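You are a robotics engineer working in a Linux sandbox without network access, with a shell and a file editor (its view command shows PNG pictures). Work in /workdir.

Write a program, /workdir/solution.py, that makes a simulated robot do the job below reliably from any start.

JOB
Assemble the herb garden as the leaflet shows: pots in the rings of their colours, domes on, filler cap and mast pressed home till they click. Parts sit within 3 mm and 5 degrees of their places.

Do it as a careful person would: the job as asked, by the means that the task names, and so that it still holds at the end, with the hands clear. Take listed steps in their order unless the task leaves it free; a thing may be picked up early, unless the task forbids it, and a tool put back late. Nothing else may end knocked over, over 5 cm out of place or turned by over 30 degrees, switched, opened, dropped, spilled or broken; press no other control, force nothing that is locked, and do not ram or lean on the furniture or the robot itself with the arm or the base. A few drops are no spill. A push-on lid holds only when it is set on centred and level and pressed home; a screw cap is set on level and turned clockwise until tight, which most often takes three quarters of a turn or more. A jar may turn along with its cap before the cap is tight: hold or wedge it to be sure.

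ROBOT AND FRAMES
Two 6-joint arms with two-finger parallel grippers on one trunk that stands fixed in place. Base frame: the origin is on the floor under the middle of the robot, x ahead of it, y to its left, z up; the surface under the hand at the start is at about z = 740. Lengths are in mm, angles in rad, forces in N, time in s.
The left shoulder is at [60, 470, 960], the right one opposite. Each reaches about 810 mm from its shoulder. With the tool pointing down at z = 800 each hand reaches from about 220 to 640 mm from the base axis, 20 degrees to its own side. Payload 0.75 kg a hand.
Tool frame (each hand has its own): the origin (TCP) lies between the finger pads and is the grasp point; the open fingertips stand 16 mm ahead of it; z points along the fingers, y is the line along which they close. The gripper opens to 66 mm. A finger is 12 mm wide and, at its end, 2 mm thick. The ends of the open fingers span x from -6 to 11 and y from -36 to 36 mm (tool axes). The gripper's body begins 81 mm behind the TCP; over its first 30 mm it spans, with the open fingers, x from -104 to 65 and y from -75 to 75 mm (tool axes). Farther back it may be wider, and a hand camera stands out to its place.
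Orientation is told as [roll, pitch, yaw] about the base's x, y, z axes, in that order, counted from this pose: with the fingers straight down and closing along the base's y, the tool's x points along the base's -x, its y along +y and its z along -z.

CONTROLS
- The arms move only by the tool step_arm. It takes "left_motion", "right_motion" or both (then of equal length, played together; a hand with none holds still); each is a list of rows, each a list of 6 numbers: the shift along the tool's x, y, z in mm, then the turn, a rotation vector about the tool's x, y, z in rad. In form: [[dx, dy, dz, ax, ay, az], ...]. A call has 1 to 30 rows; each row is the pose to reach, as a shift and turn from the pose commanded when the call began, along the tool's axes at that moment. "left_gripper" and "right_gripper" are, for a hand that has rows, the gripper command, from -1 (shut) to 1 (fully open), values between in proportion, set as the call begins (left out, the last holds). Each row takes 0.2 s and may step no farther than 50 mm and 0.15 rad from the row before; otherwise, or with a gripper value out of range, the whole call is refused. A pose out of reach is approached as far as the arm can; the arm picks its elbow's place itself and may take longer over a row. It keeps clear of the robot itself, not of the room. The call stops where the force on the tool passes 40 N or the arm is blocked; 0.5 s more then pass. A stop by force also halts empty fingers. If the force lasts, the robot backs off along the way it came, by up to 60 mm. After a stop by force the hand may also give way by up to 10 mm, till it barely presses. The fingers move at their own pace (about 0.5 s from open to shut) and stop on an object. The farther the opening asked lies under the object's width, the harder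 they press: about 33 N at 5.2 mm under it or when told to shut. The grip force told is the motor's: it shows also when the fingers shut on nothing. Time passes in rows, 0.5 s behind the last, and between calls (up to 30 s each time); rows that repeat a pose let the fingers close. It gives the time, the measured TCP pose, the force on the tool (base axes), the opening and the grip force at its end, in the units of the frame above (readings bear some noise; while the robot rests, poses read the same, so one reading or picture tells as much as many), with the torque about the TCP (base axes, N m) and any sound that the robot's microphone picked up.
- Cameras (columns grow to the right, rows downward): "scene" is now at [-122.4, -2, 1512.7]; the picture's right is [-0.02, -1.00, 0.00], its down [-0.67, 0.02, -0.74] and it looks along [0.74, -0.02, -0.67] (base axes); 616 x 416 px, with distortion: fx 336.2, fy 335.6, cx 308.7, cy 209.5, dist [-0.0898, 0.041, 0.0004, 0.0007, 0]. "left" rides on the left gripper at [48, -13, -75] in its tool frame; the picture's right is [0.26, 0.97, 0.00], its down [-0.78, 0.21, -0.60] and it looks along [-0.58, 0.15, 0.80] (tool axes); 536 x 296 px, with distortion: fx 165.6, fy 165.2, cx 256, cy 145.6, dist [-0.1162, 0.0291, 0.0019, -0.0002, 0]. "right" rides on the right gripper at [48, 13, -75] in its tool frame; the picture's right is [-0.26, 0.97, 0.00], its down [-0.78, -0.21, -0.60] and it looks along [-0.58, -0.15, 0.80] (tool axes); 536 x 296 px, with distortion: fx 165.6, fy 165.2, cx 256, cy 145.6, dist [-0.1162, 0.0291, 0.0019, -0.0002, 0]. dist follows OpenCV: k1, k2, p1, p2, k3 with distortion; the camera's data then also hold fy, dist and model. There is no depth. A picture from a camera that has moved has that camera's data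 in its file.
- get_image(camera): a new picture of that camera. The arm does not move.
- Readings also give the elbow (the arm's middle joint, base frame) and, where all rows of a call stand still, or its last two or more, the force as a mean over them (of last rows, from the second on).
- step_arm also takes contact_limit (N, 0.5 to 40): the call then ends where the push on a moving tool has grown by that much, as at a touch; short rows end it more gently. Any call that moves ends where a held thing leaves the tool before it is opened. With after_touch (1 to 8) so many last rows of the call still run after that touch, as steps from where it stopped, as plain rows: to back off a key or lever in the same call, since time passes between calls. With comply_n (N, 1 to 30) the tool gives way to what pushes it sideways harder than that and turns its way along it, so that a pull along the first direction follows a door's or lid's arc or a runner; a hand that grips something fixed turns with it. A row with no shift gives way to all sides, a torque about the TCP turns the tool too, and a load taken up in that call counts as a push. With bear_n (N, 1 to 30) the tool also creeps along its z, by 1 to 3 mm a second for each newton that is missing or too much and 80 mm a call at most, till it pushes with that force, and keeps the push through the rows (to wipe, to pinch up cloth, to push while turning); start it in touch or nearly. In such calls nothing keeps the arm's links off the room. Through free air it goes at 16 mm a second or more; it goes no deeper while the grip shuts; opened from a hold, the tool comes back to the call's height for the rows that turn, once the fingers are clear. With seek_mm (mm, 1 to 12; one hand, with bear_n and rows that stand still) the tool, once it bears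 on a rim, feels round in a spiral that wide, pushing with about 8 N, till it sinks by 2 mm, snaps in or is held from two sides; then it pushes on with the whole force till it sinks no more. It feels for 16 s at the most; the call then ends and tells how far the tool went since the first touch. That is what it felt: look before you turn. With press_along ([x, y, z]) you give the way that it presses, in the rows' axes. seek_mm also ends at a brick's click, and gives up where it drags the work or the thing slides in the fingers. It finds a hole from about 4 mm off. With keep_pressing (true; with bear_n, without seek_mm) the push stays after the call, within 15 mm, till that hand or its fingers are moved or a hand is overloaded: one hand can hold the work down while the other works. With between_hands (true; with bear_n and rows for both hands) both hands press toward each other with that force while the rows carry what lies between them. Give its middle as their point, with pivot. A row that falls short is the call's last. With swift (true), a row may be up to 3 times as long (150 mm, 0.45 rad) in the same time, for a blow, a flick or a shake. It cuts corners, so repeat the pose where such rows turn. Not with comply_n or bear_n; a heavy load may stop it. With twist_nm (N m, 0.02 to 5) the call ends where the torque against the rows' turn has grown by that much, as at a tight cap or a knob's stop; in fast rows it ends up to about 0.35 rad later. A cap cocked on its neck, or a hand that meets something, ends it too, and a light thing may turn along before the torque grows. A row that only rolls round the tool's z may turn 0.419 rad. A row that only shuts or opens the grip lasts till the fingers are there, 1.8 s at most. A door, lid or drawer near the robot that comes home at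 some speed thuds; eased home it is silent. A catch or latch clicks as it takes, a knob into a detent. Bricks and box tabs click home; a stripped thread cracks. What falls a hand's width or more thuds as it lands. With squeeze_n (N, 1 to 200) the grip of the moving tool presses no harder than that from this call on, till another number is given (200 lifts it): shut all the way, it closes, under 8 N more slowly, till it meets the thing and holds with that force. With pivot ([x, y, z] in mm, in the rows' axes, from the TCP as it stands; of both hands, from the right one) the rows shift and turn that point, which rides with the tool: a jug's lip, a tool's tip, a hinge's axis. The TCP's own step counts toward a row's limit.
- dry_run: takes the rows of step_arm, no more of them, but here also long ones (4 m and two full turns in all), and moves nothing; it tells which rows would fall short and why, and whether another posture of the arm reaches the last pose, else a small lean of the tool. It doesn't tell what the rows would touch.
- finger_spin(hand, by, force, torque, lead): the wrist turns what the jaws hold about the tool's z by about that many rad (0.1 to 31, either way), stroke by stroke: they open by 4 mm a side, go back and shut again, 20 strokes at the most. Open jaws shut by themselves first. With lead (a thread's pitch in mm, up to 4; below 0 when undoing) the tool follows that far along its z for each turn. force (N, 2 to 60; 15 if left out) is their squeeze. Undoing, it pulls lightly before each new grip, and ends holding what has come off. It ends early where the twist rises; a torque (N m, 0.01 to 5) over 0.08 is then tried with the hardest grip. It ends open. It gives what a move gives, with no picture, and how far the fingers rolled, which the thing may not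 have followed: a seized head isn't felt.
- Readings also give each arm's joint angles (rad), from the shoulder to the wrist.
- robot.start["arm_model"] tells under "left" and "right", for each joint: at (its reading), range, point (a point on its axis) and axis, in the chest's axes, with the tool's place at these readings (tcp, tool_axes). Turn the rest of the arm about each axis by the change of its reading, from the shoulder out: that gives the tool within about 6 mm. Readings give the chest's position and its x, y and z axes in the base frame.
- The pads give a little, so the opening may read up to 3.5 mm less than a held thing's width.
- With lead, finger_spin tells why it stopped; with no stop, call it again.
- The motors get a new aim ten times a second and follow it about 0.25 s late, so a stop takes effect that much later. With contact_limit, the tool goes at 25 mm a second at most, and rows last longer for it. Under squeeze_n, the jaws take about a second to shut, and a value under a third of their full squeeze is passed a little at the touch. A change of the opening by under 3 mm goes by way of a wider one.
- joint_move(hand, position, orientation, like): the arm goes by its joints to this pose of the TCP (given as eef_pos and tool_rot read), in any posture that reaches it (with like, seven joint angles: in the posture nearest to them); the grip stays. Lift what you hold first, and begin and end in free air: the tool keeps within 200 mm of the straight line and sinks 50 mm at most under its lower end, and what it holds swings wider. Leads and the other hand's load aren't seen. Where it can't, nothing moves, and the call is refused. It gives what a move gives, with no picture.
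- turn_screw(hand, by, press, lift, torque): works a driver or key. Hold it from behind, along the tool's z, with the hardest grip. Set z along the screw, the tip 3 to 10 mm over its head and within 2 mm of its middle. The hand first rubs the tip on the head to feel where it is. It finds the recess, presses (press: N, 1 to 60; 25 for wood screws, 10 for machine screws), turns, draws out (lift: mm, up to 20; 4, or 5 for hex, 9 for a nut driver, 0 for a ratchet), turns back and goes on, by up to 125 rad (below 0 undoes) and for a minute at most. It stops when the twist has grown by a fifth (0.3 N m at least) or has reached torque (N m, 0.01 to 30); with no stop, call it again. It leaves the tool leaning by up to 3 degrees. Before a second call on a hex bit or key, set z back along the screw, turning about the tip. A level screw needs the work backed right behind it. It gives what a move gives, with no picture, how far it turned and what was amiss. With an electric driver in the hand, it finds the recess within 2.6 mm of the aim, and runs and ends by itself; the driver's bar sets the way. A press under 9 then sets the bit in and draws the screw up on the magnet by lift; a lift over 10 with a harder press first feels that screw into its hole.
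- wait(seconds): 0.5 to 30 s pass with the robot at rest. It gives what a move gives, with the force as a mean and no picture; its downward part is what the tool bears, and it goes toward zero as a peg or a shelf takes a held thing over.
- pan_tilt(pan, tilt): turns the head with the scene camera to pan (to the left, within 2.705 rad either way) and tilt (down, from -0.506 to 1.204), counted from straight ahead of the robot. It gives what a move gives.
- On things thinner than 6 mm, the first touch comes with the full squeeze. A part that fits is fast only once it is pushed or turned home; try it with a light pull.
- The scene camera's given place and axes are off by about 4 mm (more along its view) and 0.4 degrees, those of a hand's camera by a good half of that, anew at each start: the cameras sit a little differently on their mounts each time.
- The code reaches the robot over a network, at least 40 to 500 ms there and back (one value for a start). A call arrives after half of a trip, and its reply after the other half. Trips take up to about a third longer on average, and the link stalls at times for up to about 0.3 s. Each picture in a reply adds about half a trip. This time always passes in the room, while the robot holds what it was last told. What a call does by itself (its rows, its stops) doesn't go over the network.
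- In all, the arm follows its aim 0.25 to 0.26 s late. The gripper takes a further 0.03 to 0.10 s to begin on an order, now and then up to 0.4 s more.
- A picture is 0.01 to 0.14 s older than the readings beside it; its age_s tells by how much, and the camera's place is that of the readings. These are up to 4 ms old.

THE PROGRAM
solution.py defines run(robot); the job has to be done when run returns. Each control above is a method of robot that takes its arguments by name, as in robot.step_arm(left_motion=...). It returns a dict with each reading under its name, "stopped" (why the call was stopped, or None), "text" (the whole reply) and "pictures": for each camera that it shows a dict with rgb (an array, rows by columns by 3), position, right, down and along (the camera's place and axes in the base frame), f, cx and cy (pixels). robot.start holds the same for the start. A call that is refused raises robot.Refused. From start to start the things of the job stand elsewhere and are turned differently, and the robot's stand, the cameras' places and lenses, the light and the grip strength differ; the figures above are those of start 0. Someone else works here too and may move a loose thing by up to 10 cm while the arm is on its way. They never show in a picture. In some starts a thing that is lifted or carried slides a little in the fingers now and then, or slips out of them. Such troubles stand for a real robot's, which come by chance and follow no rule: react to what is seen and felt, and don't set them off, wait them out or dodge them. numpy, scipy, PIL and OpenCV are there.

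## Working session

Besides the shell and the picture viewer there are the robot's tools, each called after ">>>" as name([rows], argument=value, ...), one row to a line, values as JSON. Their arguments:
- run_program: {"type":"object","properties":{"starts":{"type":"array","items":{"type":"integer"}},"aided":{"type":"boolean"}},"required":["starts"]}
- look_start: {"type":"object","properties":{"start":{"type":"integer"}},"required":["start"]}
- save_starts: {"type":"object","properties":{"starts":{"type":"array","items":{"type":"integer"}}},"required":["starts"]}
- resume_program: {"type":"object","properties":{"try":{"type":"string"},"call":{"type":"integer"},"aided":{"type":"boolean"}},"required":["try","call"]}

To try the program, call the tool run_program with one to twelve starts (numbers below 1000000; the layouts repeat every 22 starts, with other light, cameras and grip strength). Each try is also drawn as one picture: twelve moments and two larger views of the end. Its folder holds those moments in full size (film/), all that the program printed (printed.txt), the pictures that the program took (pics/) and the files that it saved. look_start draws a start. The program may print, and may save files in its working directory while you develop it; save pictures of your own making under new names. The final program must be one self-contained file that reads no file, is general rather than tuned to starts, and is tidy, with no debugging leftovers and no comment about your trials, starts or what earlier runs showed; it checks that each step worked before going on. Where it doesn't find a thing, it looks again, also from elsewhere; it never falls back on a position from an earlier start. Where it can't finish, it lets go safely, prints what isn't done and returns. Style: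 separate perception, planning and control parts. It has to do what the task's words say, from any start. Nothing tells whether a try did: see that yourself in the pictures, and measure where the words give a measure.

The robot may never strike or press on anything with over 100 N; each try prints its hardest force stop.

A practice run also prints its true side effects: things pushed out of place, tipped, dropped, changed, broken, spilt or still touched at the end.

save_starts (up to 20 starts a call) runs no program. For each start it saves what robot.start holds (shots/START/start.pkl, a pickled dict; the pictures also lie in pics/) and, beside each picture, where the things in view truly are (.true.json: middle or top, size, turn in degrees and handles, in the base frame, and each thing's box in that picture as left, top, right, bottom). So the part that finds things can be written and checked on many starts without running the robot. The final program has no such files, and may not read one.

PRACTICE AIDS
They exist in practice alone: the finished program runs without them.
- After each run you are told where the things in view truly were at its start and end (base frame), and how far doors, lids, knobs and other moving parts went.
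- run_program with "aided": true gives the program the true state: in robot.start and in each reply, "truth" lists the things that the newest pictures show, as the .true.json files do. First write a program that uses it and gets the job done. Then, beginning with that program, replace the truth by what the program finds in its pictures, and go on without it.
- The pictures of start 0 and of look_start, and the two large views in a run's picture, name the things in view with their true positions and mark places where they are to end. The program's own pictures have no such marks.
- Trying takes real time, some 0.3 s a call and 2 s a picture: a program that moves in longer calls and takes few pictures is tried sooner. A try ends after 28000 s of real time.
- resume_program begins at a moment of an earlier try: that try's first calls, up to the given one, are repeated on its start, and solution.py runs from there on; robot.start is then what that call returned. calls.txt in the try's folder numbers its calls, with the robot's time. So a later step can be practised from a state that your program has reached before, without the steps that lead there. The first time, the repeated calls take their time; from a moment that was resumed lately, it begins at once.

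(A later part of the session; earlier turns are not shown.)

```bash
cd /workdir; cat src/d_view.py src/e_handcam.py src/e_layout.py src/e_survey.py
```

```text
# ======================================================================
# Perception
# ======================================================================

class View:
    """One picture, the pose of its camera, and what stands in front of the things."""

    def __init__(self, picture, camera=None):
        self.rgb = np.asarray(picture["rgb"], np.float32)
        self.light = (self.rgb / 255) ** 2
        self.camera = self.camera_of(picture) if camera is None else camera
        self.focal = np.array([picture["f"], picture.get("fy", picture["f"])], float)
        self.centre = np.array([picture["cx"], picture["cy"]], float)
        self.dist = np.array(picture.get("dist", np.zeros(5)), float)
        self.blocked = np.zeros(self.rgb.shape[:2], bool)
        self.screens = []

    @staticmethod
    def camera_of(picture):
        u, _, v = np.linalg.svd(np.column_stack([picture[k] for k in ("right", "down", "along")]))
        return pose(picture["position"], u @ v)

    @property
    def eye(self):
        return self.camera[:3, 3]

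    def project(self, points):
        local = (points - self.eye) @ self.camera[:3, :3]
        flat = (local[..., :2] / np.maximum(local[..., 2:], 1e-3)).clip(-4, 4)
        x, y = flat[..., 0], flat[..., 1]
        k1, k2, p1, p2, k3 = self.dist
        r2 = x * x + y * y
        gain = 1 + r2 * (k1 + r2 * (k2 + r2 * k3))
        return self.centre + self.focal * np.stack([x * gain + 2 * p1 * x * y + p2 * (r2 + 2 * x * x),
                                                    y * gain + 2 * p2 * x * y + p1 * (r2 + 2 * y * y)], -1)

    def on_plane(self, pixels, z):
        """Where the rays through the pixels meet the level plane at height z."""
        flat = (np.asarray(pixels, float).reshape(-1, 1, 2) - self.centre) / self.focal
        flat = cv2.undistortPointsIter(flat, np.eye(3), self.dist, None, None, (1, 30, 0))[:, 0]
        rays = np.c_[flat, np.ones(len(flat))] @ self.camera[:3, :3].T
        return self.eye + rays * (z - self.eye[2]) / np.minimum(rays[:, 2:], -1e-3)

    def sight_slack(self, point):
        """One picture tells well whether two things line up sideways, less well in height, and poorly in depth."""
        sight = point - self.eye
        return np.c_[np.r_[0.1 * sight, 0, 0, 0], np.r_[1.5 * unit(np.cross(np.cross(sight, Z), sight)), 0, 0, 0]]

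    def is_open(self, pixels):
        column, row = np.moveaxis(np.rint(pixels).astype(int), -1, 0)
        height, width = self.blocked.shape
        inside = (column > 1) & (column < width - 2) & (row > 1) & (row < height - 2)
        return inside & ~self.blocked[row.clip(0, height - 1), column.clip(0, width - 1)]

    def sample(self, image, pixels):
        shape = pixels.shape[:-1]
        grid = pixels.astype(np.float32).reshape(len(pixels), -1, 2)
        values = cv2.remap(image, grid, None, cv2.INTER_LINEAR, borderMode=cv2.BORDER_REPLICATE)
        return values.reshape(*shape, *image.shape[2:])


class Outline:
    """The edge points of a posed shape that a view can show."""

    def __init__(self, view, shape, T):
        self.view, self.T = view, T
        rows, seen = shape.seen_from(apply(inv(T), view.eye))
        points = apply(T, rows[:, :3])
        seen &= view.is_open(view.project(points))
        for screen, where in view.screens:
            back = inv(where)
            seen &= ~screen.hides(apply(back, points), apply(back, view.eye), 1.0)
        self.index = np.flatnonzero(seen)
        rows, self.points = rows[seen], points[seen]
        self.pixels = view.project(self.points)
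        self.flow = np.stack([view.project(self.points + 0.05 * a) - self.pixels for a in (X, Y, Z)], -1) / 0.05
        tangent, outward = (np.einsum("nij,nj->ni", self.flow, rows[:, k:k + 3] @ T[:3, :3].T) for k in (3, 6))
        self.tint = rows[:, 9:12]
        self.weight = rows[:, 12] * (shape.spacing * np.linalg.norm(tangent, axis=1) / 2).clip(0.2, 1)
        normal = unit(tangent[:, ::-1] * (1, -1))
        self.normal = normal * np.where((normal * outward).sum(1) < 0, -1, 1)[:, None]

    def __len__(self):
        return len(self.points)

    def jacobian(self):
        """How far each point moves across its edge for a small twist of the pose."""
        push = np.einsum("ni,nij->nj", self.normal, self.flow)
        return np.c_[push, np.cross(self.points - self.T[:3, 3], push)]

    def responses(self, reach):
        """Offsets across the edge, and at each one the edge's likeness and slope."""
        offsets = np.arange(-reach - 2, reach + 2.01, 0.5)
        line = self.pixels[:, None] + offsets[:, None] * self.normal[:, None]
        along = self.normal[:, None, ::-1] * (0.7, -0.7)
        light = sum(self.view.sample(self.view.light, line + k * along) for k in (-1, 0, 1)) / 3
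        log = np.log(255 * np.sqrt(light) + 12)
        step = log[:, :-4] - log[:, 4:]
        drop = np.einsum("nsc,nc->ns", step, self.tint)
        drop = np.where(self.tint.any(1)[:, None], drop, 1.5 * np.linalg.norm(step, axis=2))
        likeness = (drop / (np.abs(drop) + 0.4)).clip(0) * self.view.is_open(line[:, 2:-2])
        slope = np.linalg.norm(light[:, 1:-3] - light[:, 3:-1], axis=2)
        level = np.sqrt(light[:, 2:-2].mean(2)) + 0.03
        return offsets[2:-2], likeness * slope / (slope + 0.05 * level), slope

    def match(self, reach):
        """The offset of the likeliest edge within reach of each point, and how clear it is."""
        offsets, likeness, slope = self.responses(reach)
        before, here, after = slope[:, :-2], slope[:, 1:-1], slope[:, 2:]
        clarity = likeness[:, 1:-1] * ((here >= before) & (here > after))
        best = (clarity * np.exp(-0.5 * (offsets[1:-1] / reach) ** 2)).argmax(1)
        at = np.arange(len(best)), best
        bend = np.minimum(before[at] - 2 * here[at] + after[at], -1e-6)
        return offsets[1:-1][best] + (0.25 * (before[at] - after[at]) / bend).clip(-0.3, 0.3), clarity[at]


class Fit:
    """A pose, its root covariance, and the share and number of edge points that bear it out."""

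    def __init__(self, T, slack=np.zeros((6, 6)), support=0.0, count=0):
        self.T, self.slack, self.support, self.count = T, slack, support, count

    def loosened(self, play):
        return Fit(self.T, np.linalg.cholesky(self.slack @ self.slack.T + play @ play.T))

    def carrying(self, relative, play):
        """What to expect of a thing that sits on this one, with some play."""
        T = self.T @ relative
        lever = np.eye(6)
        lever[:3, 3:] = np.cross(T[:3, 3] - self.T[:3, 3], np.eye(3))
        return Fit(T, lever @ self.slack).loosened(play)


def refine(views, shape, start, prior, reaches=(4, 3, 2, 1.5, 1.5)):
    """Fit the shape's edges from the start pose on, held loosely to the prior."""
    T, fit = start, prior
    stiffness = np.linalg.inv(prior.slack @ prior.slack.T)
    for reach in reaches:
        outlines = [o for o in (Outline(view, shape, T) for view in views) if len(o)]
        if sum(map(len, outlines)) < 8:
            return Fit(prior.T, prior.slack)
        offset, clarity = np.hstack([o.match(reach) for o in outlines])
        jacobian = np.vstack([o.jacobian() for o in outlines])
        weight = np.hstack([o.weight for o in outlines])
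        pull, step = stiffness @ twist_between(T, prior.T), np.zeros(6)
        for width in np.geomspace(reach * 0.6, max(0.4, reach * 0.25), 4):
            miss = offset - jacobian @ step
            trust = weight * clarity * (clarity > 0.08) / (1 + (miss / width) ** 2) ** 2 / 0.6 ** 2
            normal = jacobian.T @ (jacobian * trust[:, None]) + stiffness
            step = np.linalg.solve(normal, jacobian.T @ (trust * offset) + pull)
        T = nudged(T, step)
        good = (clarity > 0.15) & (np.abs(offset - jacobian @ step) < 0.9)
        slack = np.linalg.cholesky(np.linalg.inv(0.3 * normal + 0.7 * stiffness))
        fit = Fit(T, slack, float(weight @ good / weight.sum()), int(good.sum()))
    return fit


def likely_starts(views, shape, prior, slack, count=4):
    """The few poses around the prior whose edges the pictures bear out best, by a random search."""
    draws = np.random.default_rng(0).normal(size=(3000, 6)) * np.linspace(0.2, 1.3, 3000)[:, None]
    tables = []
    for outline in (Outline(view, shape, prior) for view in views):
        if len(outline):
            gain = outline.jacobian() @ slack
            reach = int(np.clip(3 * np.linalg.norm(gain, axis=1).max(), 4, 40))
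            table = cv2.GaussianBlur(outline.responses(reach)[1].astype(np.float32), (9, 1), 1.6)
            tables.append((gain, table * outline.weight[:, None]))
    if not tables:
        return [prior]

    def merit(samples):
        total = -0.1 * (samples ** 2).sum(1)
        for gain, table in tables:
            cell = np.rint(2 * samples @ gain.T + table.shape[1] // 2).astype(int).clip(0, table.shape[1] - 1)
            total += table[np.arange(len(table)), cell].sum(1)
        return total

    leaders = draws[np.argsort(-merit(draws))[:12]]
    for scale in (0.5, 0.3, 0.15, 0.08):
        trials = leaders[:, None] + scale * draws[::30]
        leaders = trials[np.arange(12), merit(trials.reshape(-1, 6)).reshape(12, -1).argmax(1)]
    gain, chosen = np.vstack([gain for gain, _ in tables]), []
    for leader in leaders[np.argsort(-merit(leaders))]:
        if all(np.abs(gain @ (leader - other)).mean() > 1.2 for other in chosen):
            chosen.append(leader)
    return [nudged(prior, slack @ leader) for leader in chosen[:count]]


def locate(views, shape, prior):
    """The best fit of the shape near the prior."""
    def merit(fit):
        stray = np.linalg.solve(prior.slack, twist_between(prior.T, fit.T))
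        return fit.support - 0.003 * stray @ stray

    starts = [prior.T] + likely_starts(views, shape, prior.T, prior.slack)
    return max((refine(views, shape, start, prior) for start in starts), key=merit)


class HandCamera:
    """Knows where a hand's camera truly sits on the gripper and which pixels the fingers hide."""

    def __init__(self, picture, tool, opening):
        self.given = inv(tool) @ View.camera_of(picture)
        view = View(picture, self.given)
        fingers = locate([view], finger_outline(opening), Fit(np.eye(4), slack_of(2, 2.4, 0.2, 0.2)))
        self.mount = inv(fingers.T) @ self.given if fingers.support > 0.6 else self.given
        self.size = view.rgb.shape[1::-1]
        pixels = np.stack(np.meshgrid(*(np.arange(0.5, n, 2) for n in self.size)), -1)
        view.camera = pose(rotation=rot(X * np.pi))
        self.rays = apply(self.mount @ view.camera, view.on_plane(pixels, -200))
        self.masks = {}

    def finger_mask(self, opening):
        opening = round(opening)
        if opening not in self.masks:
            hidden = np.zeros(len(self.rays), bool)
            for mirror, piece in itertools.product(((1, 1, 1), (1, -1, 1)), FINGER):
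                hidden |= piece.hides(self.rays * mirror - Y * opening / 2,
                                      self.mount[:3, 3] * mirror - Y * opening / 2, 0.3)
            small = hidden.reshape(-1, self.size[0] // 2).astype(np.uint8)
            self.masks[opening] = cv2.dilate(cv2.resize(small, self.size, interpolation=cv2.INTER_NEAREST),
                                             np.ones((3, 3))) > 0
        return self.masks[opening]

    def read_tool(self, picture):
        """The pose that the arm's readings gave the tool when the picture was taken."""
        return View.camera_of(picture) @ inv(self.given)

    def view(self, picture, tool, opening):
        view = View(picture, tool @ self.mount)
        view.blocked = self.finger_mask(opening)
        view.tool = tool
        return view


class Layout:
    """Where each thing is believed to be, which parts have been handled, and which are fitted."""

    TOOL_SLACK = slack_of(2.0, 2.0, 0.7, 0.7)
    PLAY = slack_of(0.7, 0.3, 0.3, 0.3)

    def __init__(self):
        self.where = {}
        self.handled = set()
        self.fitted = []

    def things(self, *without):
        return [(SHAPES[name], T) for name, T in self.where.items() if name not in without]

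    def seat(self, name):
        return self.where[PARTS[name].base] @ PARTS[name].seat

    def on_table(self, name):
        return name in self.where and SHAPES[name].lowest(self.where[name]) < TABLE_Z + 9

    def put(self, name, T):
        """Note a thing's pose; the fitted parts move with the trough."""
        if name == "trough":
            for rider in self.fitted:
                self.where[rider] = T @ inv(self.where[name]) @ self.where[rider]
        self.where[name] = T

    def correct(self, name, T):
        """Take over a sighting's place and heading; the thing rests as it did."""
        self.put(name, slid(self.where[name], T))

    def expected(self, view, name, doubt):
        return Fit(view.tool, self.TOOL_SLACK).carrying(inv(view.tool) @ self.where[name],
                                                        slack_of(doubt, 0.1, 0.1, doubt / 3))

    def fit(self, view, name, prior, screens=()):
        view.screens = self.things(name) + list(screens)
        return locate([view], SHAPES[name], prior)

    def sight(self, view, name, doubt=2.0, screens=()):
        """Find a thing in a hand's picture, with the help of what it sits on; doubt is in mm.

        Gives None where the picture should show the thing plainly and does not.
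        """
        prior = self.expected(view, name, doubt)
        if name in self.fitted:
            base = self.sight(view, PARTS[name].base, doubt, screens)
            if base is None:
                return None
            prior = base.carrying(PARTS[name].seat, self.PLAY)
        fit = self.fit(view, name, prior, screens)
        if fit.support > 0.45 and fit.count > 20:
            return fit
        return prior if len(Outline(view, SHAPES[name], prior.T)) < 70 else None

    def track(self, view, name, anchor, slack, loose, screens=()):
        """Find a part within the slack of an anchor pose, or within the loose slack if it has slid or tipped.

        The anchor has a slack of its own and takes its share of what the picture shows.
        Gives the part's pose with its slack against the anchor, and the anchor's pose; or None.
        """
        fit = self.fit(view, name, anchor.loosened(slack), screens)
        if fit.support < 0.8:
            wide = self.fit(view, name, anchor.loosened(loose), screens)
            if wide.support > fit.support + 0.1 and wide.count > 1.15 * fit.count:
                fit, slack = self.fit(view, name, Fit(wide.T, anchor.loosened(loose).slack), screens), loose
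        if fit.support < 0.35 or fit.count < 15:
            return None
        own = slack @ slack.T
        total = own + anchor.slack @ anchor.slack.T
        share, moved = own @ np.linalg.inv(total), twist_between(anchor.T, fit.T)
        remaining = own - share @ (total - fit.slack @ fit.slack.T) @ share.T
        return Fit(fit.T, np.linalg.cholesky(remaining), fit.support), nudged(anchor.T, moved - share @ moved)


def slip_slack(tool, held):
    """How a held part may shift between the flat pads: along them, and about the line they close on."""
    spread = np.kron(np.eye(2), tool[:3, :3]) @ np.diag([4, 0.3, 4, 0.4 * DEG, 7 * DEG, 0.4 * DEG])
    return Fit(tool @ pose(PINCH), spread).carrying(pose(-PINCH) @ held, slack_of(1.5, 1.5, 1.0, 1.0)).slack


def squared(held, grip):
    """A gripped part's pose in the tool once the pads have centred it and lined it up."""
    pinch = held @ grip @ pose(PINCH)
    return pose(pinch[:3, 3] * (1, 0, 1), turn_between(pinch[:3, 1], Y) @ pinch[:3, :3]) @ inv(grip @ pose(PINCH))


# Colours as log(red / green), log(blue / green) and log brightness, counted from the shaded table's; and their spreads.
COLOURS = {
    "table": ((0.0, 0.0, 0.0), (0.07, 0.07, 0.35)),
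    "sunlit": ((0.08, 0.02, 0.45), (0.06, 0.07, 0.25)),
    "pale": ((0.24, 0.09, 0.45), (0.06, 0.09, 0.25)),
    "wood": ((0.36, -0.1, 0.3), (0.06, 0.09, 0.25)),
    "black": ((0.17, 0.15, -0.95), (0.12, 0.12, 0.4)),
    "green": ((-0.43, -0.42, -0.7), (0.16, 0.2, 0.4)),
    "yellow": ((0.39, -0.97, -0.2), (0.12, 0.25, 0.4)),
    "purple": ((0.54, 0.71, -0.6), (0.18, 0.22, 0.4)),
    "blue": ((-0.35, 0.62, -0.15), (0.2, 0.2, 0.4)),
    "orange": ((0.56, -0.38, 0.1), (0.12, 0.14, 0.3)),
}


class Overview:
    """Searches the whole table in one view, by the colours of the things' marks and then by their edges."""

    CELL = 3
    BORDER = 90
    XS = np.arange(200, 910, 2 * CELL)
    YS = np.arange(-620, 621, 2 * CELL)

    def __init__(self, view):
        self.view = view
        log = np.log(view.rgb + 12)
        pixels = view.project(lattice(self.XS[15:-20:3], self.YS[25:-25:3], (TABLE_Z,)))
        samples = view.sample(log, pixels[view.is_open(pixels)][None])[0]
        greenness = samples[:, 1] - samples[:, 0]
        log -= np.median(samples[greenness >= np.median(greenness)], axis=0)
        features = np.dstack([log[..., 0] - log[..., 1], log[..., 2] - log[..., 1], log.mean(2)])
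        likeness = {name: np.exp(-0.5 * (((features - middle) / spread) ** 2).sum(2))
                    for name, (middle, spread) in COLOURS.items()}
        self.maps = {name: value / (sum(likeness.values()) + 0.02) for name, value in likeness.items()}
        self.maps["table"] += self.maps["sunlit"]
        width = int(30 * view.focal[0] / (1.4 * (view.eye[2] - TABLE_Z))) | 1
        self.maps["glint"] = (cv2.morphologyEx(log[..., 0], cv2.MORPH_TOPHAT, np.ones((width, width))) / 0.3).clip(0, 1)
        self.unknown = view.blocked.astype(np.uint8)
        self.plans = {}

    def cover(self, shape, T):
        """Take a thing's pixels out of the search."""
        self.view.screens.append((shape, T))
        for solid in shape.solids:
            corners = np.rint(self.view.project(apply(T, solid.points))).astype(np.int32)
            cv2.fillConvexPoly(self.unknown, cv2.convexHull(corners), 1)
        self.plans.clear()

    def plan(self, colour, z):
        """How well the picture shows the colour over each cell of the level plane at height z."""
        if (colour, z) not in self.plans:
            xs, ys = (axis[0] + self.CELL * np.arange(-self.BORDER, 2 * len(axis) + self.BORDER)
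                      for axis in (self.XS, self.YS))
            pixels = self.view.project(np.dstack([*np.meshgrid(xs, ys, indexing="ij"), np.full((len(xs), len(ys)), z)]))
            known = np.where(self.unknown, 0.15, self.maps[colour]).astype(np.float32)
            self.plans[colour, z] = np.where(self.view.is_open(pixels), self.view.sample(known, pixels), 0.15)
        return self.plans[colour, z]

    def scores(self, shape, rest):
        """How well the marks fit, up to 1, when the shape rests like that at each place on the table."""
        total = 0.0
        for colour, weight, points in shape.marks:
            for x, y, z in apply(rest, points):
                i, j = self.BORDER + round(x / self.CELL), self.BORDER + round(y / self.CELL)
                plan = self.plan(colour, 2 * round(z / 2))
                total = total + weight / len(points) * plan[i:i + 2 * len(self.XS):2, j:j + 2 * len(self.YS):2]
        return total / sum(max(weight, 0) for _, weight, _ in shape.marks)

    def find(self, shape, tilt, yaws, least):
        """The likeliest fit of the shape resting at that tilt whose edges have at least that support, or None."""
        rest = shape.resting(tilt)
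        rests = [upright(0, 0, 0, yaw * DEG) @ rest for yaw in yaws]
        scores = np.array([self.scores(shape, rest) for rest in rests])
        best, most = None, 0.0
        for _ in range(24 if tilt else 12):
            k, i, j = np.unravel_index(scores.argmax(), scores.shape)
            if scores[k, i, j] < max(0.4, most - 0.95):
                break
            guess = shifted(rests[k], (self.XS[i], self.YS[j], 0))
            fit = locate([self.view], shape, Fit(guess, slack_of(6, 0.1, 0.1, 5)))
            if fit.support > least and fit.count > 15 and scores[k, i, j] + fit.support > most:
                best, most = fit, scores[k, i, j] + fit.support
                best.T = slid(guess, fit.T)
            scores[np.abs(np.subtract(yaws, yaws[k])) < 13, max(i - 4, 0):i + 5, max(j - 4, 0):j + 5] = -1
        return best

    def find_thing(self, name, may_have_fallen):
        """The pose of the thing, or None. Of the ways to rest that fit well, the one that explains most counts."""
        yaws, least = SEARCHES[name]
        fits = [self.find(SHAPES[name], 0, yaws, least)]
        if may_have_fallen:
            step = 15 if len(yaws) == 1 else 6
            fits += [self.find(SHAPES[name], tilt, yaws if tilt == 180 else range(0, 360, step), 0.6)
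                     for tilt in PARTS[name].tilts if tilt]
        fits = [fit for fit in fits if fit]
        good = [fit for fit in fits if all(fit.support > other.support - 0.07 for other in fits)]
        return max(good, key=lambda fit: fit.count).T if good else None


# The things that stand on the table, the plainest first: their possible yaws, and the support that they need.
SEARCHES = {
    "trough": (range(-150, -29, 5), 0.42),
    "deck": (range(0, 360, 6), 0.6),
    **{colour + " pot": ((0,), 0.55) for colour in RING_XY},
    "float": ((0,), 0.6),
    "cap": ((0,), 0.65),
    "holder": (range(0, 90, 15), 0.6),
    "lamp": (range(0, 360, 6), 0.6),
    "leaflet": (range(-130, -49, 5), 0.3),
    "mast": (range(0, 90, 15), 0.7),
    **{colour + " dome": ((0,), 0.72) for colour in RING_XY},
}


def seems_moved(layout, view, screens, name):
    """Whether the view should show the thing at its noted place and does not."""
    T, view.screens = layout.where[name], layout.things(name) + screens
    fit = refine([view], SHAPES[name], T, Fit(T, slack_of(4, 0.1, 0.1, 2)), (3, 2, 1.5))
    shift = twist_between(T, fit.T)
    in_sight = len(Outline(view, SHAPES[name], T)) > 30
    return in_sight and (fit.support < 0.42 or norm(shift[:3]) + 100 * norm(shift[3:]) > 14)


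def mast_in_holder(layout, view):
    """The pose of the mast if the view shows it standing in its holder, or None."""
    if "holder" not in layout.where:
        return None
    fit = locate([view], MAST, Fit(lifted(layout.where["holder"], 8), slack_of(3, 0.1, 0.7, 1)))
    return levelled(fit.T, TABLE_Z + 8) if fit.support > 0.65 else None


def search(layout, view, screens, names):
    """Look for the named things all over the table; gives those that the view does not show."""
    view.screens = []
    overview, missing = Overview(view), []
    for shape, T in screens + layout.things(*names, *(layout.fitted if "trough" in names else [])):
        overview.cover(shape, T)
    for name in (name for name in SEARCHES if name in names):
        T = mast_in_holder(layout, view) if name == "mast" else None
        if T is None and (name != "mast" or name in layout.handled):
            T = overview.find_thing(name, name in layout.handled)
        if T is None:
            missing.append(name)
            continue
        layout.put(name, T)
        for thing in [name] + (layout.fitted if name == "trough" else []):
            overview.cover(SHAPES[thing], layout.where[thing])
    return missing
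```

```bash
cd /workdir; cat src/a_geometry.py src/b_shape.py src/c_parts.py; cat dev/devlib.py dev/e_slip.py
```

```text
"""Assembles the herb garden: float, deck, filler cap, pots, domes, mast, lamp.

The file has five parts: geometry, part models, perception, planning, control.
Lengths are in mm and angles in rad. A pose is a 4 x 4 matrix.
"""
import itertools
import re
from functools import cached_property

import cv2
import numpy as np
from scipy.spatial import ConvexHull
from scipy.spatial.distance import cdist
from scipy.spatial.transform import Rotation

# ======================================================================
# Geometry
# ======================================================================

TABLE_Z = 740.0
X, Y, Z = np.eye(3)
DEG = np.pi / 180
FINGERS_DOWN = np.diag([-1.0, 1, -1])


def norm(v):
    return float(np.linalg.norm(v))


def unit(v):
    v = np.asarray(v, float)
    return v / np.maximum(np.linalg.norm(v, axis=-1, keepdims=True), 1e-12)


def wrap(angle, period=2 * np.pi):
    return (angle + period / 2) % period - period / 2


def rot(vector):
    return cv2.Rodrigues(np.asarray(vector, float))[0]


def rotvec(matrix):
    return Rotation.from_matrix(matrix).as_rotvec()


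def pose(position=(0, 0, 0), rotation=None):
    out = np.eye(4)
    out[:3, 3] = position
    if rotation is not None:
        out[:3, :3] = rotation
    return out


def upright(x, y, z=TABLE_Z, yaw=0.0):
    return pose((x, y, z), rot(Z * yaw))


def leaning(position, heading, lean, spin=0.0):
    """A tool pose whose fingers lean from straight down toward the heading."""
    return pose(position, rot(Z * heading) @ rot(-Y * lean) @ rot(Z * spin) @ FINGERS_DOWN)


def inv(T):
    return pose(-T[:3, :3].T @ T[:3, 3], T[:3, :3].T)


def apply(T, points):
    return np.asarray(points, float) @ T[:3, :3].T + T[:3, 3]


def shifted(T, vector):
    return pose(T[:3, 3] + vector, T[:3, :3])


def lifted(T, height):
    return shifted(T, Z * height)


def nudged(T, twist):
    """T shifted by twist[:3] and turned about its origin by twist[3:] (outer axes)."""
    return pose(T[:3, 3] + twist[:3], rot(twist[3:]) @ T[:3, :3])


def twist_between(A, B):
    return np.r_[B[:3, 3] - A[:3, 3], rotvec(B[:3, :3] @ A[:3, :3].T)]


def yaw_of(T):
    return float(np.arctan2(T[1, 0] - T[0, 1], T[0, 0] + T[1, 1]))


def tilt_of(T):
    return float(np.arccos(np.clip(T[2, 2], -1, 1)))


def levelled(T, z=None):
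    return upright(T[0, 3], T[1, 3], T[2, 3] if z is None else z, yaw_of(T))


def slid(T, target):
    """T after a level shift and a turn about the vertical have brought it to the target."""
    return pose((*target[:2, 3], T[2, 3]), rot(Z * twist_between(T, target)[5]) @ T[:3, :3])


def slack_of(shift, lift, tilt, yaw):
    """The root covariance of a pose from spreads in mm and degrees."""
    return np.diag([shift, shift, lift, tilt * DEG, tilt * DEG, yaw * DEG])


def turn_between(a, b):
    """The smallest rotation that takes direction a to direction b."""
    axis = np.cross(a, b)
    return rot(unit(axis) * np.arctan2(norm(axis), a @ b))


def lattice(xs, ys, zs):
    return np.array(list(itertools.product(xs, ys, zs)), float)


def hoop(radius, z, centre=(0, 0)):
    return [(centre[0] + radius * np.cos(a), centre[1] + radius * np.sin(a), z) for a in np.arange(10) * np.pi / 5]


class Solid:
    """A convex body, given by points on it."""

    def __init__(self, points):
        self.points = np.asarray(points, float)
        planes = ConvexHull(self.points).equations
        self.planes = planes[np.unique(planes.round(4), axis=0, return_index=True)[1]]

    def distance(self, points):
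        """A lower bound of each point's distance; below zero inside."""
        return (self.planes[:, :3] @ points.T + self.planes[:, 3:]).max(0)

    def hides(self, points, eye, grow):
        start = self.planes[:, :3] @ eye + self.planes[:, 3] - grow
        rate = (points - eye) @ self.planes[:, :3].T
        rate = np.where(np.abs(rate) < 1e-9, 1e-9, rate)
        crossing = -start / rate
        enter = np.where(rate < 0, crossing, 0.0).max(1).clip(0)
        leave = np.where(rate > 0, crossing, 1.0).min(1).clip(None, 1)
        return enter < leave


def box(xs, ys, zs):
    return Solid(lattice(xs, ys, zs))


def lathe(profile, centre=(0, 0)):
    """The convex body of revolution through the (radius, height) pairs."""
    turns = np.arange(16) * np.pi / 8
    return Solid([(centre[0] + r * np.cos(a), centre[1] + r * np.sin(a), z)
                  for r, z in profile for a in turns])


# ======================================================================
# Part models
# ======================================================================

# Weights on log(red, green, blue): the value drops when one leaves a face of that colour.
TINT = {
    "bright": (1.0, 1.0, 1.0),
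    "dark": (-0.7, -0.7, -0.7),
    "pale": (5.0, -4.0, 0.0),
    "green": (-2.0, 2.5, -1.2),
    "yellow": (1.0, 0.7, -1.7),
    "purple": (1.0, -2.4, 1.2),
    "blue": (-1.5, 0.0, 1.5),
    "orange": (2.0, -0.8, -1.2),
    "any": (0.0, 0.0, 0.0),
}


class Shape:
    """The edges that a camera can see on a part, and the solids that make it up.

    The part's origin is the middle of its foot, with z up.
    """

    def __init__(self, spacing):
        self.spacing = spacing
        self.edges = []
        self.creases = []
        self.flanks = []
        self.solids = []
        self.marks = []

    def _add(self, points, tangents, outward, tint, weight):
        points, tangents, outward, tint = np.broadcast_arrays(
            points, tangents, outward, np.array(TINT[tint]))
        return np.c_[points, tangents, outward, tint, np.full(len(points), weight)]

    def _segment(self, a, b, outward, tint, weight):
        a, b = np.array(a, float), np.array(b, float)
        count = max(3, int(norm(b - a) / self.spacing))
        points = a + (b - a) * (np.arange(count)[:, None] + 0.5) / count
        return self._add(points, unit(b - a), outward, tint, weight)

    def line(self, a, b, outward, tint, weight=1.0):
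        """The border of a face with that tint; outward points away from the face."""
        self.edges.append(self._segment(a, b, outward, tint, weight))

    def rectangle(self, xs, ys, z, tint, side=1, corner=1.0, weight=1.0):
        """A level rectangle with the tinted face inside (side 1) or outside (side -1)."""
        for x, y, sign in zip(xs, ys, (-side, side)):
            self.line((x, ys[0] + corner, z), (x, ys[1] - corner, z), sign * X, tint, weight)
            self.line((xs[0] + corner, y, z), (xs[1] - corner, y, z), sign * Y, tint, weight)

    def block(self, xs, ys, zs, tint, rounding=0.0, weight=1.0, ridged=False):
        """A solid box. Unless it is ridged, its faces look alike and only its outline shows."""
        limits = np.array([xs, ys, zs]) + np.array([rounding, -rounding])
        for along, i, j in itertools.product(range(3), (0, 1), (0, 1)):
            first, second = (along + 1) % 3, (along + 2) % 3
            ends = limits.T.copy()
            ends[:, first], ends[:, second] = limits[first, i], limits[second, j]
            faces = np.eye(3)[[first, second]] * [[2 * i - 1], [2 * j - 1]]
            self.creases.append((self._segment(*ends, faces.sum(0), tint, weight), faces, rounding, ridged))
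        self.solids.append(box(*limits + 0.7 * np.array([-rounding, rounding])))

    def circle(self, radius, z, tint, side=1, centre=(0, 0), weight=1.0):
        count = max(16, int(2 * np.pi * radius / self.spacing))
        turns = np.arange(count) * 2 * np.pi / count
        radial = np.c_[np.cos(turns), np.sin(turns), 0 * turns]
        self.edges.append(self._add(radial * radius + (*centre, z), np.cross(Z, radial),
                                    side * radial, tint, weight))

    def flank(self, low, high, tint, centre=(0, 0), weight=1.0):
        """The two outlines of a cone between two (radius, height) pairs."""
        self.flanks.append((low, high, tint, np.array([*centre, 0.0]), weight))

    def mark(self, colour, weight, *points):
        """Points at which a picture shows that colour; with a weight below zero, where it does not."""
        self.marks.append((colour, weight, np.vstack(points).astype(float)))

    def seen_from(self, eye):
        """Rows of point, tangent, outward direction, tint and weight, and which are in sight."""
        rows = list(self.edges)
        for edge, faces, rounding, ridged in self.creases:
            facing = unit(faces @ (eye - edge[0, :3]))
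            if facing.prod() < 0 or (ridged and facing.min() > 0.3):
                rows.append(np.c_[edge[:, :3] + rounding * unit(np.abs(facing[::-1]) @ faces), edge[:, 3:]])
        for (r0, z0), (r1, z1), tint, centre, weight in self.flanks:
            off = eye - centre
            radius_at_eye = r0 + (r1 - r0) * (off[2] - z0) / (z1 - z0)
            spread = np.arccos(np.clip(radius_at_eye / max(norm(off[:2]), 1e-6), -1, 1))
            for sign in (-1, 1):
                angle = np.arctan2(off[1], off[0]) + sign * spread
                radial = np.array([np.cos(angle), np.sin(angle), 0])
                rows.append(self._segment(centre + radial * r0 + Z * z0, centre + radial * r1 + Z * z1,
                                          radial, tint, weight * (0.05 < spread < np.pi - 0.05)))
        rows = np.vstack(rows)
        return rows, ~self.hides(rows[:, :3], eye, -0.4) & (rows[:, 12] > 0)

    def hull_points(self):
        """Points on the solids, close enough together to test for contact."""
        points = [solid.points for solid in self.solids]
        for solid in self.solids:
            points += [np.linspace(a, b, int(norm(b - a) / 15) + 2)
                       for a, b in itertools.combinations(solid.points, 2)
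                       if len(solid.points) == 8 and np.count_nonzero(a - b) == 1]
        return np.unique(np.vstack(points), axis=0)

    @cached_property
    def bounds(self):
        points = np.vstack([solid.points for solid in self.solids])
        return points.min(0), points.max(0)

    def lowest(self, T):
        return min(apply(T, solid.points)[:, 2].min() for solid in self.solids)

    def middle(self, T):
        return apply(T, np.mean(self.bounds, axis=0))

    def resting(self, tilt):
        """The pose in which the shape rests on the table at the origin, tipped about its x axis (degrees)."""
        T = pose(rotation=rot(X * tilt * DEG))
        return shifted(T, (0, -self.middle(T)[1], TABLE_Z - self.lowest(T)) if tilt else TABLE_Z * Z)

    def width_at(self, point, direction):
        """How thick the shape is along a line through the point."""
        steps = np.arange(-40, 40, 0.5)
        line = point + np.outer(steps, direction)
        return 0.5 * np.any([solid.distance(line) < 0 for solid in self.solids], axis=0).sum()

    def hides(self, points, eye, grow):
        hidden = np.zeros(len(points), bool)
        for solid in self.solids:
            hidden |= solid.hides(points, eye, grow)
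        return hidden


# A finger as convex pieces in the tool frame, with y counted outward from its pad.
FINGER = [
    Solid([(x, y, 15.6) for x in (-1.2, 8.4) for y in (0, 3.2)]
          + [(x, y, z) for x, z in ((-25, -52), (20, -40)) for y in (5.5, 26.5)]),
    Solid([(16 + 10.5 * np.cos(a), y, -50 + 10.5 * np.sin(a))
           for a in np.arange(12) * np.pi / 6 for y in (6.5, 26.6)]),
    box((-18.5, 19), (7, 26.5), (-85, -45)),
]


def finger_outline(opening):
    """The straight stretches of both fingers' outlines, as a hand's camera sees them."""
    shape = Shape(2.0)
    stretches = [((-1.24, -0.27, 15), (-23.81, 5.95, -48), (-1, -0.5, 0)),
                 ((-0.24, -0.27, 15.71), (7.7, -0.27, 15.71), (0, -1, 0)),
                 ((8.7, 3.04, 15), (16.29, 18.1, -22), (1, 0, 0.3)),
                 ((-18.14, 7.3, -59), (-18.14, 7.3, -66), (-1, -0.5, 0)),
                 ((25.52, 14, -44), (25.52, 25, -44), (1, 0, 1))]
    for mirror in ((1, 1, 1), (1, -1, 1)):
        for a, b, outward in stretches:
            shape.line((a + Y * opening / 2) * mirror, (b + Y * opening / 2) * mirror,
                       np.multiply(outward, mirror), "dark")
    return shape


RIM_Z = 72.0
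LEDGE_Z = 62.0
GAUGE_XY = (104.0, 30.0)
SOCKET_XY = (0.0, 88.0)
NECK_XY = (104.0, -28.0)
RING_XY = {"green": (-92.0, 14.0), "yellow": (-26.0, 14.0), "purple": (40.0, 14.0)}
DECK_TOP = 6.0
HANDLE_XY = (-26.0, -40.0)
TENON_Z = 200.0


def trough_shape():
    shape = Shape(4.0)
    shape.rectangle((-140, 140), (-70, 70), RIM_Z, "bright", corner=10)
    shape.rectangle((-133, 133), (-63, 63), RIM_Z, "bright", side=-1, corner=3)
    shape.rectangle((-140, 140), (-70, 70), 0, "pale", corner=10, weight=0.5)
    shape.line((-19, 107, RIM_Z), (19, 107, RIM_Z), Y, "bright")
    shape.rectangle((-8.5, 8.5), (79.5, 96.5), RIM_Z, "bright", side=-1, weight=2)
    shape.circle(16.2, 22.4, "bright", side=-1, centre=GAUGE_XY, weight=0.5)
    shape.circle(19.2, 22.4, "bright", centre=GAUGE_XY, weight=0.5)
    for side in (1, -1):
        shape.line((19 * side, 72, RIM_Z), (19 * side, 107, RIM_Z), side * X, "bright")
        for thickness, top in ((7, RIM_Z), (13, LEDGE_Z)):
            shape.solids += [box((140 * side, (140 - thickness) * side), (-70, 70), (0, top)),
                             box((-140, 140), (70 * side, (70 - thickness) * side), (0, top))]
    shape.solids += [box((-139, 139), (-69, 69), (-1, 3)), box((-19, 19), (70, 107), (0, RIM_Z))]
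    along = np.linspace(-130, 130, 7)
    shape.mark("pale", 2, lattice(along, (-60, -20, 20, 60), (RIM_Z,)), lattice(along, (-66,), (12,)))
    shape.mark("table", 1, lattice(along, (-86,), (0,)), lattice((-156, 156), (-20, 20, 60), (RIM_Z,)))
    shape.mark("table", 0.3, lattice((-120, -80, -45, 45, 80, 120), (84,), (RIM_Z,)))
    return shape


def deck_shape():
    shape = Shape(4.0)
    shape.block((-132.3, 132.3), (-62.1, 62.1), (0.7, DECK_TOP), "pale")
    for colour, centre in RING_XY.items():
        shape.circle(32, DECK_TOP + 0.3, colour, centre=centre)
        shape.circle(24.9, DECK_TOP + 0.3, colour, side=-1, centre=centre, weight=0.5)
    shape.circle(6.9, DECK_TOP, "bright", side=-1, centre=GAUGE_XY, weight=2)
    shape.circle(9, 18, "bright", side=-1, centre=NECK_XY, weight=2)
    shape.circle(12.9, DECK_TOP, "dark", centre=NECK_XY)
    x, y = HANDLE_XY
    shape.solids += [box((x - 30, x + 30), (y - 6, y + 6), (DECK_TOP, 30)),
                     lathe([(12.6, DECK_TOP), (12.6, 15), (11, 18)], NECK_XY)]
    along = np.linspace(-122, 122, 7)
    shape.mark("pale", 2, lattice(along, (-54, -30, 55), (DECK_TOP,)), lattice((84, 122), (0, 30), (DECK_TOP,)))
    shape.mark("table", 1, lattice(along, (-76, 76), (0,)), lattice((-146, 146), (-45, 0, 45), (0,)))
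    shape.mark("pale", -1, *(hoop(14, DECK_TOP, centre) for centre in RING_XY.values()))
    return shape


def pot_shape(colour):
    shape = Shape(2.5)
    shape.circle(27.5, 57.5, "any")
    shape.circle(24.5, 58, "dark")
    shape.circle(27.5, 46, "any", weight=0.5)
    shape.circle(19.2, 0, colour)
< truncated lines 377-508 >
... that pinch at the point, one for each lean (degrees), the best first."""
    return [leaning(point, heading, lean * DEG) @ pose(-PINCH) for lean in leans]


def both_rolls(point, leans, heading=0.0):
    """Those grips, and the same with the hand rolled over."""
    return grips_at(point, leans, heading) + grips_at(point, np.negative(leans), heading + np.pi)


class Part:
    """How a part is held and where it goes.

    It looks the same after a turn by 1 / folds, sits at `seat` on its base,
    and first meets the base when it is `entry` above that seat.
    Where it hides its seat from the hand that holds it, the other hand watches: `watch` gives
    the point to look at, and the turns and leans (degrees) of the viewpoints.
    A tight part without a lead-in goes in corner first: `corner` gives that corner's
    x and y, and how far above the seat it meets the hole. A `loose` part has to be centred by hand.
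    It can rest on the table at the `tilts` (degrees about its x axis, the steadiest first);
    the `spare_grips` serve only to move it or to turn it over.
    """

    def __init__(self, shape, hand, grips, folds, base, seat, entry, watch=None, corner=None,
                 loose=False, clicks=False, tilts=(0,), spare_grips=()):
        self.shape, self.hand, self.grips = shape, hand, grips
        self.turns = [upright(0, 0, 0, 2 * np.pi * k / folds) for k in range(folds)]
        self.base, self.seat, self.entry = base, pose(seat), entry
        self.watch, self.corner, self.loose, self.clicks = watch, corner, loose, clicks
        self.tilts, self.spare_grips = tilts, list(spare_grips)


def grip_width(shape, grip):
    return shape.width_at(apply(grip, PINCH), grip[:3, 1])


ROUND = 24
PARTS = {
    "float": Part(FLOAT, "right", grips_at((0, 0, 70), (20, 30, 10, 40, 50)), ROUND, "trough", (*GAUGE_XY, 10), 12,
                  tilts=(0, 99, 90), spare_grips=both_rolls((0, 0, 11), (40, 52, 62, 95))),
    "deck": Part(DECK, "left", grips_at((*HANDLE_XY, 18), (15, 25, 5, 35)), 1, "trough", (0, 0, LEDGE_Z), 30,
                 watch=((80, 10, 15), (-20, 35), (30, 28)), corner=(132, 62, 10),
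                 spare_grips=both_rolls((*HANDLE_XY, 18), (15, 35, 55), np.pi) + grips_at((*HANDLE_XY, 18), (45, 55))),
    "cap": Part(CAP, "right", grips_at((0, 0, 12), (15, 25, 5, 35, 45)), ROUND, "deck", (*NECK_XY, 6.3), 12,
                loose=True, clicks=True, tilts=(0, 90, 180),
                spare_grips=both_rolls((0, 0, 11), (35, 55)) + both_rolls((0, 0, 8.5), (90,))
                + both_rolls((0, 0, 6), (125, 145))),
    **{colour + " pot": Part(POTS[colour], "right", grips_at((0, 0, 57.5), (20, 30, 10, 40, 50)), ROUND,
                             "deck", (*xy, -40), 46, loose=True, tilts=(0, 80),
                             spare_grips=both_rolls((0, 0, 50), (35, 50, 65, 80))) for colour, xy in RING_XY.items()},
    **{colour + " dome": Part(DOME, "right", grips_at((0, 0, 22), (25, 35, 15, 45, 5)), ROUND,
                              "deck", (*xy, 10.7), 8, corner=(-16, 16, 8), loose=True, tilts=(0, 180, 90),
                              spare_grips=both_rolls((0, 0, 16), (35, 55, 90, 125, 145)))
       for colour, xy in RING_XY.items()},
    "mast": Part(MAST, "right", grips_at((0, 0, 170), (45, 40, 50)) + grips_at((-3, 0, 170), (58,)), 4,
                 "trough", (*SOCKET_XY, 22), 50, watch=((0, 0, 58), (-20, 35), (35, 30)), clicks=True,
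                 tilts=(90, 0), spare_grips=both_rolls((-3, 0, 115), (70, 90, 110))),
    "lamp": Part(LAMP, "left", grips_at((0, -30.5, 13.5), (45, 40, 49, 35), np.pi / 2)
                 + grips_at((-32, -74.5, 11), (35, 42, 25)), 1, "mast", (0, 0, TENON_Z), 30,
                 watch=((0, 0, 15), (-15, 32), (55, 32)), tilts=(0, -90, 170),
                 spare_grips=both_rolls((0, -30.5, 5), (135, 145, 190), np.pi / 2)
                 + both_rolls((0, -33.5, 12), (0, 20), np.pi / 2) + grips_at((0, -33.5, 14), (55,), np.pi / 2)),
}
# The grips by which a catch is pressed shut once more; the lamp's collar passes the push on to the mast.
PRESS_GRIPS = {"cap": PARTS["cap"].grips, "mast": PARTS["mast"].grips,
               "lamp": grips_at((0, 0, 24), (35, 45, 52, 57), np.pi / 2)}
SHAPES = {"trough": TROUGH, "leaflet": LEAFLET, "holder": HOLDER, **{name: part.shape for name, part in PARTS.items()}}


# ---- development aids ----
import pickle, time, traceback, sys
np.set_printoptions(precision=2, suppress=True, linewidth=200)
VIEWS, CALLS, TAG = [], [], ['']
say = print
LOG = []
def print(*a, **k): LOG.append(' '.join(' '.join(str(x) for x in a).split()))
class Logged:
    def __init__(s, r): s.r = r; s.start = r.start; s.Refused = r.Refused
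    def __getattr__(s, name):
        def call(**k):
            o = getattr(s.r, name)(**k)
            CALLS.append(dict(name=name, args=k, tag=TAG[0], out={a: b for a, b in o.items() if a != 'pictures'}))
            if name == 'get_image' and k['camera'] == 'scene':
                VIEWS.append(dict(hand='scene', pic=o['pictures']['scene'], tag=TAG[0], truth=o.get('truth'), call=len(CALLS)))
            if name == 'get_image': s.last_image = o
            if name not in ('get_image',):
                ex = [l for l in o['text'].split('\n') if l.strip() and not l.startswith(('left_', 'right_', 'chest', 'head', 'time_s', 'truth', 'left joints', 'right joints'))]
                if ex or o.get('stopped'): print('   [%d %s]' % (CALL0[0] + len(CALLS), name), str(ex)[:200])
            return o
        return call
_look = Arm.look
def look(self):
    v = _look(self); o = self.link.robot.last_image
    VIEWS.append(dict(hand=self.side, pic=o['pictures'][self.side], tool=v.tool, read_q=self.read_q.copy(), mount=self.camera.mount, opening=self.opening, tag=TAG[0], truth=o.get('truth'), call=len(CALLS)))
    return v
Arm.look = look
def dump(extra=None):
    open('log.txt', 'w').write('\n'.join(LOG) + '\n')
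    pickle.dump(dict(views=VIEWS, calls=CALLS, extra=extra), open('log.pkl', 'wb'))
NAMES = {'herb trough': 'trough', 'pot deck': 'deck', 'grow lamp': 'lamp', 'lamp mast': 'mast', 'mast holder': 'holder', 'float gauge': 'float', 'filler cap': 'cap', 'basil pot': 'green pot', 'thyme pot': 'yellow pot', 'sage pot': 'purple pot', 'seedling dome': 'dome'}
def truth_poses(truth):
    out = {}; k = 0
    for t in truth:
        n = NAMES.get(t['name'])
        if n is None: continue
        if n == 'dome': n = list(RING_XY)[k] + ' dome'; k += 1
        T = upright(t['centre'][0], t['centre'][1], t['foot_top_z'][0], t['yaw'] * DEG)
        out[n] = T @ pose((0, {'trough': -18.5, 'lamp': 39.5}.get(n, 0), 0))
    return out
def deg(t): return np.r_[t[:3], t[3:] / DEG]

def wrap_print(cls, name, fn):
    old = getattr(cls, name)
    def new(self, *a, **k):
        r = old(self, *a, **k); fn(self, r, *a, **k); return r
    setattr(cls, name, new)
FITS = []
_locate = locate
def locate(views, shape, prior):
    f = _locate(views, shape, prior); n = [k for k, s in SHAPES.items() if s is shape]
    if n and VIEWS:
        VIEWS[-1].setdefault('fits', []).append((n[0], f.T, f.support, f.count, prior.T)); FITS.append('%s %.2f/%d' % (n[0], f.support, f.count))
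    return f
def fits():
    s = ' | '.join(FITS); FITS.clear(); return s
def _m(self, r, **k):
    rel = self.offset(); arm = self.arm
    print('  v%d off' % (len(VIEWS) - 1), rel[:3, 3], 'rot', np.array([rel[0, 2], rel[1, 2], wrap(yaw_of(rel), 2 * np.pi / len(self.part.turns))]) / DEG, 'F', arm.reply[arm.side + '_contact_force'], fits(), true_offset(arm.link.robot.last_image.get('truth'), self.name))
def true_offset(truth, name):
    if not truth: return ''
    key = 'seedling dome' if 'dome' in name else [k for k, v in NAMES.items() if v == name][0]
    W = truth_poses(truth); ts = [t for t in truth if t['name'] == key]
    if 'trough' not in W or not ts: return ''
    S = W['trough']; chainl = []; n = name
    while n != 'trough': chainl.append(n); n = PARTS[n].base
    for n in chainl[::-1]: S = S @ PARTS[n].seat
    if name == 'lamp': S = S @ pose((0, -39.5, 0))
    t = min(ts, key=lambda t: norm(t['centre'] - S[:3, 3]))
    return 'TRUE %s tilt %s' % (apply(inv(S), t['centre']) - Z * t['size'][2] / 2, t['tilt'])
wrap_print(Fitting, 'measure', _m)
wrap_print(Job, 'close_in', lambda self, r, arm, name, grip: print('  v%d close_in' % (len(VIEWS) - 1), name, deg(twist_between(r @ grip, arm.tool)), 'lean %.0f' % (np.arccos(-arm.tool[2, 2]) / DEG), fits()))
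wrap_print(Body, 'check_hold', lambda self, r, arm: print('  v%d holds' % (len(VIEWS) - 1), arm.cargo, 'opening', arm.opening, 'tilt %.1f' % (tilt_of(arm.tool @ arm.held) / DEG), 'slip', apply(r, PINCH) - PINCH, '%.1f' % (norm(rotvec(r[:3, :3])) / DEG), fits()))
wrap_print(Body, 'calibrate', lambda self, r: print('cal', [a.offsets / DEG for a in self.arms.values()], fits()[-250:], errors(self)))
wrap_print(Job, 'seen_offset', lambda self, r, name, eye: print('  v%d seated' % (len(VIEWS) - 1), None if r is None else deg(twist_between(np.eye(4), r)), fits()))
def errors(body):
    t = body.link.robot.last_image.get('truth')
    if not t: return ''
    W = truth_poses(t); out = []
    for n, T in body.layout.where.items():
        if n in W and n not in body.layout.fitted:
            R = min((W[m] for m in W if 'dome' in m), key=lambda R: norm(T - R)) if 'dome' in n else W[n]
            out.append('%s %.0f' % (n, norm((T - R)[:2, 3])))
    return ', '.join(out)
_search = search
def search(layout, view, screens, names):
    r = _search(layout, view, screens, names); fits(); print('  v%d search' % (len(VIEWS) - 1), names if len(names) < 10 else 'all', 'missing', r); return r
def _t(T): return '(%.0f %.0f %.0f) tilt %.0f' % (*T[:3, 3], tilt_of(T) / DEG)
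def _truth(job, name):
    key = 'seedling dome' if 'dome' in name else [k for k, v in NAMES.items() if v == name][0]
    return [(t['centre'], t['tilt']) for t in job.link.robot.last_image.get('truth') or [] if t['name'] == key]
wrap_print(Body, 'inspect', lambda self, r, name: print('  inspected', name, SHAPES[name].middle(self.layout.where[name]), _t(self.layout.where[name]), 'TRUE', _truth(self, name)))
wrap_print(Job, 'put_down', lambda self, r, arm: print('  put down', [(n, _t(T)) for n, T in self.layout.where.items() if n in self.layout.handled and n not in self.layout.fitted], 'lean %.0f' % (np.arccos(-arm.tool[2, 2]) / DEG)))
def report(job):
    t = job.link.robot.get_image(camera='scene').get('truth')
    return {n: true_offset(t, n) for n in job.layout.fitted} if t else {}
CALL0 = [0]
def save_state(job, key):
    d = dict(layout=job.layout.__dict__, arms={s: {k: v for k, v in a.__dict__.items() if k not in ('link', 'camera', 'reply')} for s, a in job.arms.items()},
             cams={s: {k: v for k, v in a.camera.__dict__.items() if k != 'masks'} for s, a in job.arms.items()}, call=CALL0[0] + len(CALLS),
             body={k: v for k, v in job.body.__dict__.items() if k not in ('link', 'arms', 'layout')})
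    open('state_%s.pkl' % key.replace(' ', '_'), 'wb').write(pickle.dumps(d)); print('== %s: call %d, t=%.0f' % (key, d['call'], max([0] + [c['out'].get('time_s', 0) for c in CALLS[-6:]])))
def load_state(robot, path):
    d = pickle.load(open(path, 'rb')); job = Job.__new__(Job); body = job.body = Body.__new__(Body); body.head = Body.HEAD_POSES[0]; body.head_mount = np.eye(4); body.__dict__.update(d.get('body', {}))
    job.link = body.link = Link(robot); job.layout = body.layout = Layout(); job.layout.__dict__.update(d['layout']); job.arms = body.arms = {}; CALL0[0] = d['call']
    for s in d['arms']:
        a = job.arms[s] = Arm.__new__(Arm); a.__dict__.update(d['arms'][s]); a.link = job.link; job.link.arms.append(a); a.camera = HandCamera.__new__(HandCamera); a.camera.__dict__.update(d['cams'][s]); a.camera.masks = {}; a.reply = {}
    return job
JOB = [None]; COUNT = {}
_attempt, _survey, _recover = Job.attempt, Body.survey, Job.recover
def attempt(self, title, step):
    JOB[0] = self; TAG[0] = title.split(' the')[0]; return _attempt(self, title, step)
def survey(self, *a, **k):
    n = COUNT[TAG[0]] = COUNT.get(TAG[0], -1) + 1; save_state(JOB[0], TAG[0] + str(n or '')); _survey(self, *a, **k); fits()
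def recover(self, regrip):
    say(LOG[-1][:150]); print('SETBACK', fits()); _recover(self, regrip)
Job.attempt, Body.survey, Job.recover = attempt, survey, recover
def run(robot):
    robot = Logged(robot); t0 = time.time()
    try:
        if RESUME:
            job = load_state(robot, '/workdir/runs/%s/state_%s.pkl' % (RESUME[0], RESUME[1].replace(' ', '_'))); steps = job.steps()
            if 'HOOK' in globals(): HOOK(job)
            steps = steps[[RESUME[1].startswith(t.split(' the')[0]) for t, _ in steps].index(True):][:RESUME[2] if len(RESUME) > 2 else 99]
            say('done' if job.secure() and all(job.attempt(*s) and job.secure() for s in steps) else 'FAILED')
        else:
            job = Job(robot); job.assemble(); say(LOG[-1])
        print(report(job))
    except Exception: print(traceback.format_exc()); say('CRASH', traceback.format_exc()[-200:])
    print('real %.0f s' % (time.time() - t0)); dump()
RESUME = None
_carry = Job.carry_over
DROPPED = set(); RNG = [None]
CHANCE = {'float': .3, 'deck': .15, 'cap': .5, 'green pot': .3, 'yellow pot': .2, 'purple pot': .3, 'green dome': .3, 'yellow dome': .2, 'purple dome': .2, 'mast': .6, 'lamp': .8}
def carry_over(self, arm):
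    name = arm.cargo
    if RNG[0] is None: RNG[0] = np.random.default_rng(int(self.link.start['left_eef_pos'][0] * 10))
    if name not in DROPPED:
        DROPPED.add(name)
        if RNG[0].uniform() < CHANCE[name]:
            part, seat = PARTS[name], self.layout.seat(name)
            held = arm.held @ inv(best_turn(part, seat, arm.held, self.body.room(arm))[1])
            goal = drawn_in(arm.side, lifted(seat, part.entry + HOVER + 25) @ inv(held), REACH - 10)
            path = route(arm.side, arm.q, goal, self.body.room(arm), arm.opening, apply(arm.held, part.shape.hull_points()))
            if path:
                n = max(1, int(len(path) * RNG[0].uniform(0.1, 0.6))); arm.run(path[:n])
                tip = nudged(arm.tool, np.r_[0, 0, 0, RNG[0].normal(size=3) * 0.15])
                try: arm.glide(tip)
                except Setback: pass
                arm.grip(66); arm.grip(0); self.body.scene()
                print('DROPPED', name, 'from', arm.tool[:3, 3], _truth(self, name)); say('dropped', name)
                raise Setback('test drop')
    return _carry(self, arm)
Job.carry_over = carry_over
def assemble(self):
    for arm in self.arms.values(): arm.park()
    bad = []
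    for title, step in self.steps():
        if 'dome' in title and title.replace('dome', 'pot') in bad: continue
        if title in PARTS and PARTS[title].base in bad: continue
        if not (self.attempt(title, step) and self.secure()):
            bad.append(title); self.link.catch = None
            if title == 'calibration': break
    print('failed:', bad)
Job.assemble = assemble
```

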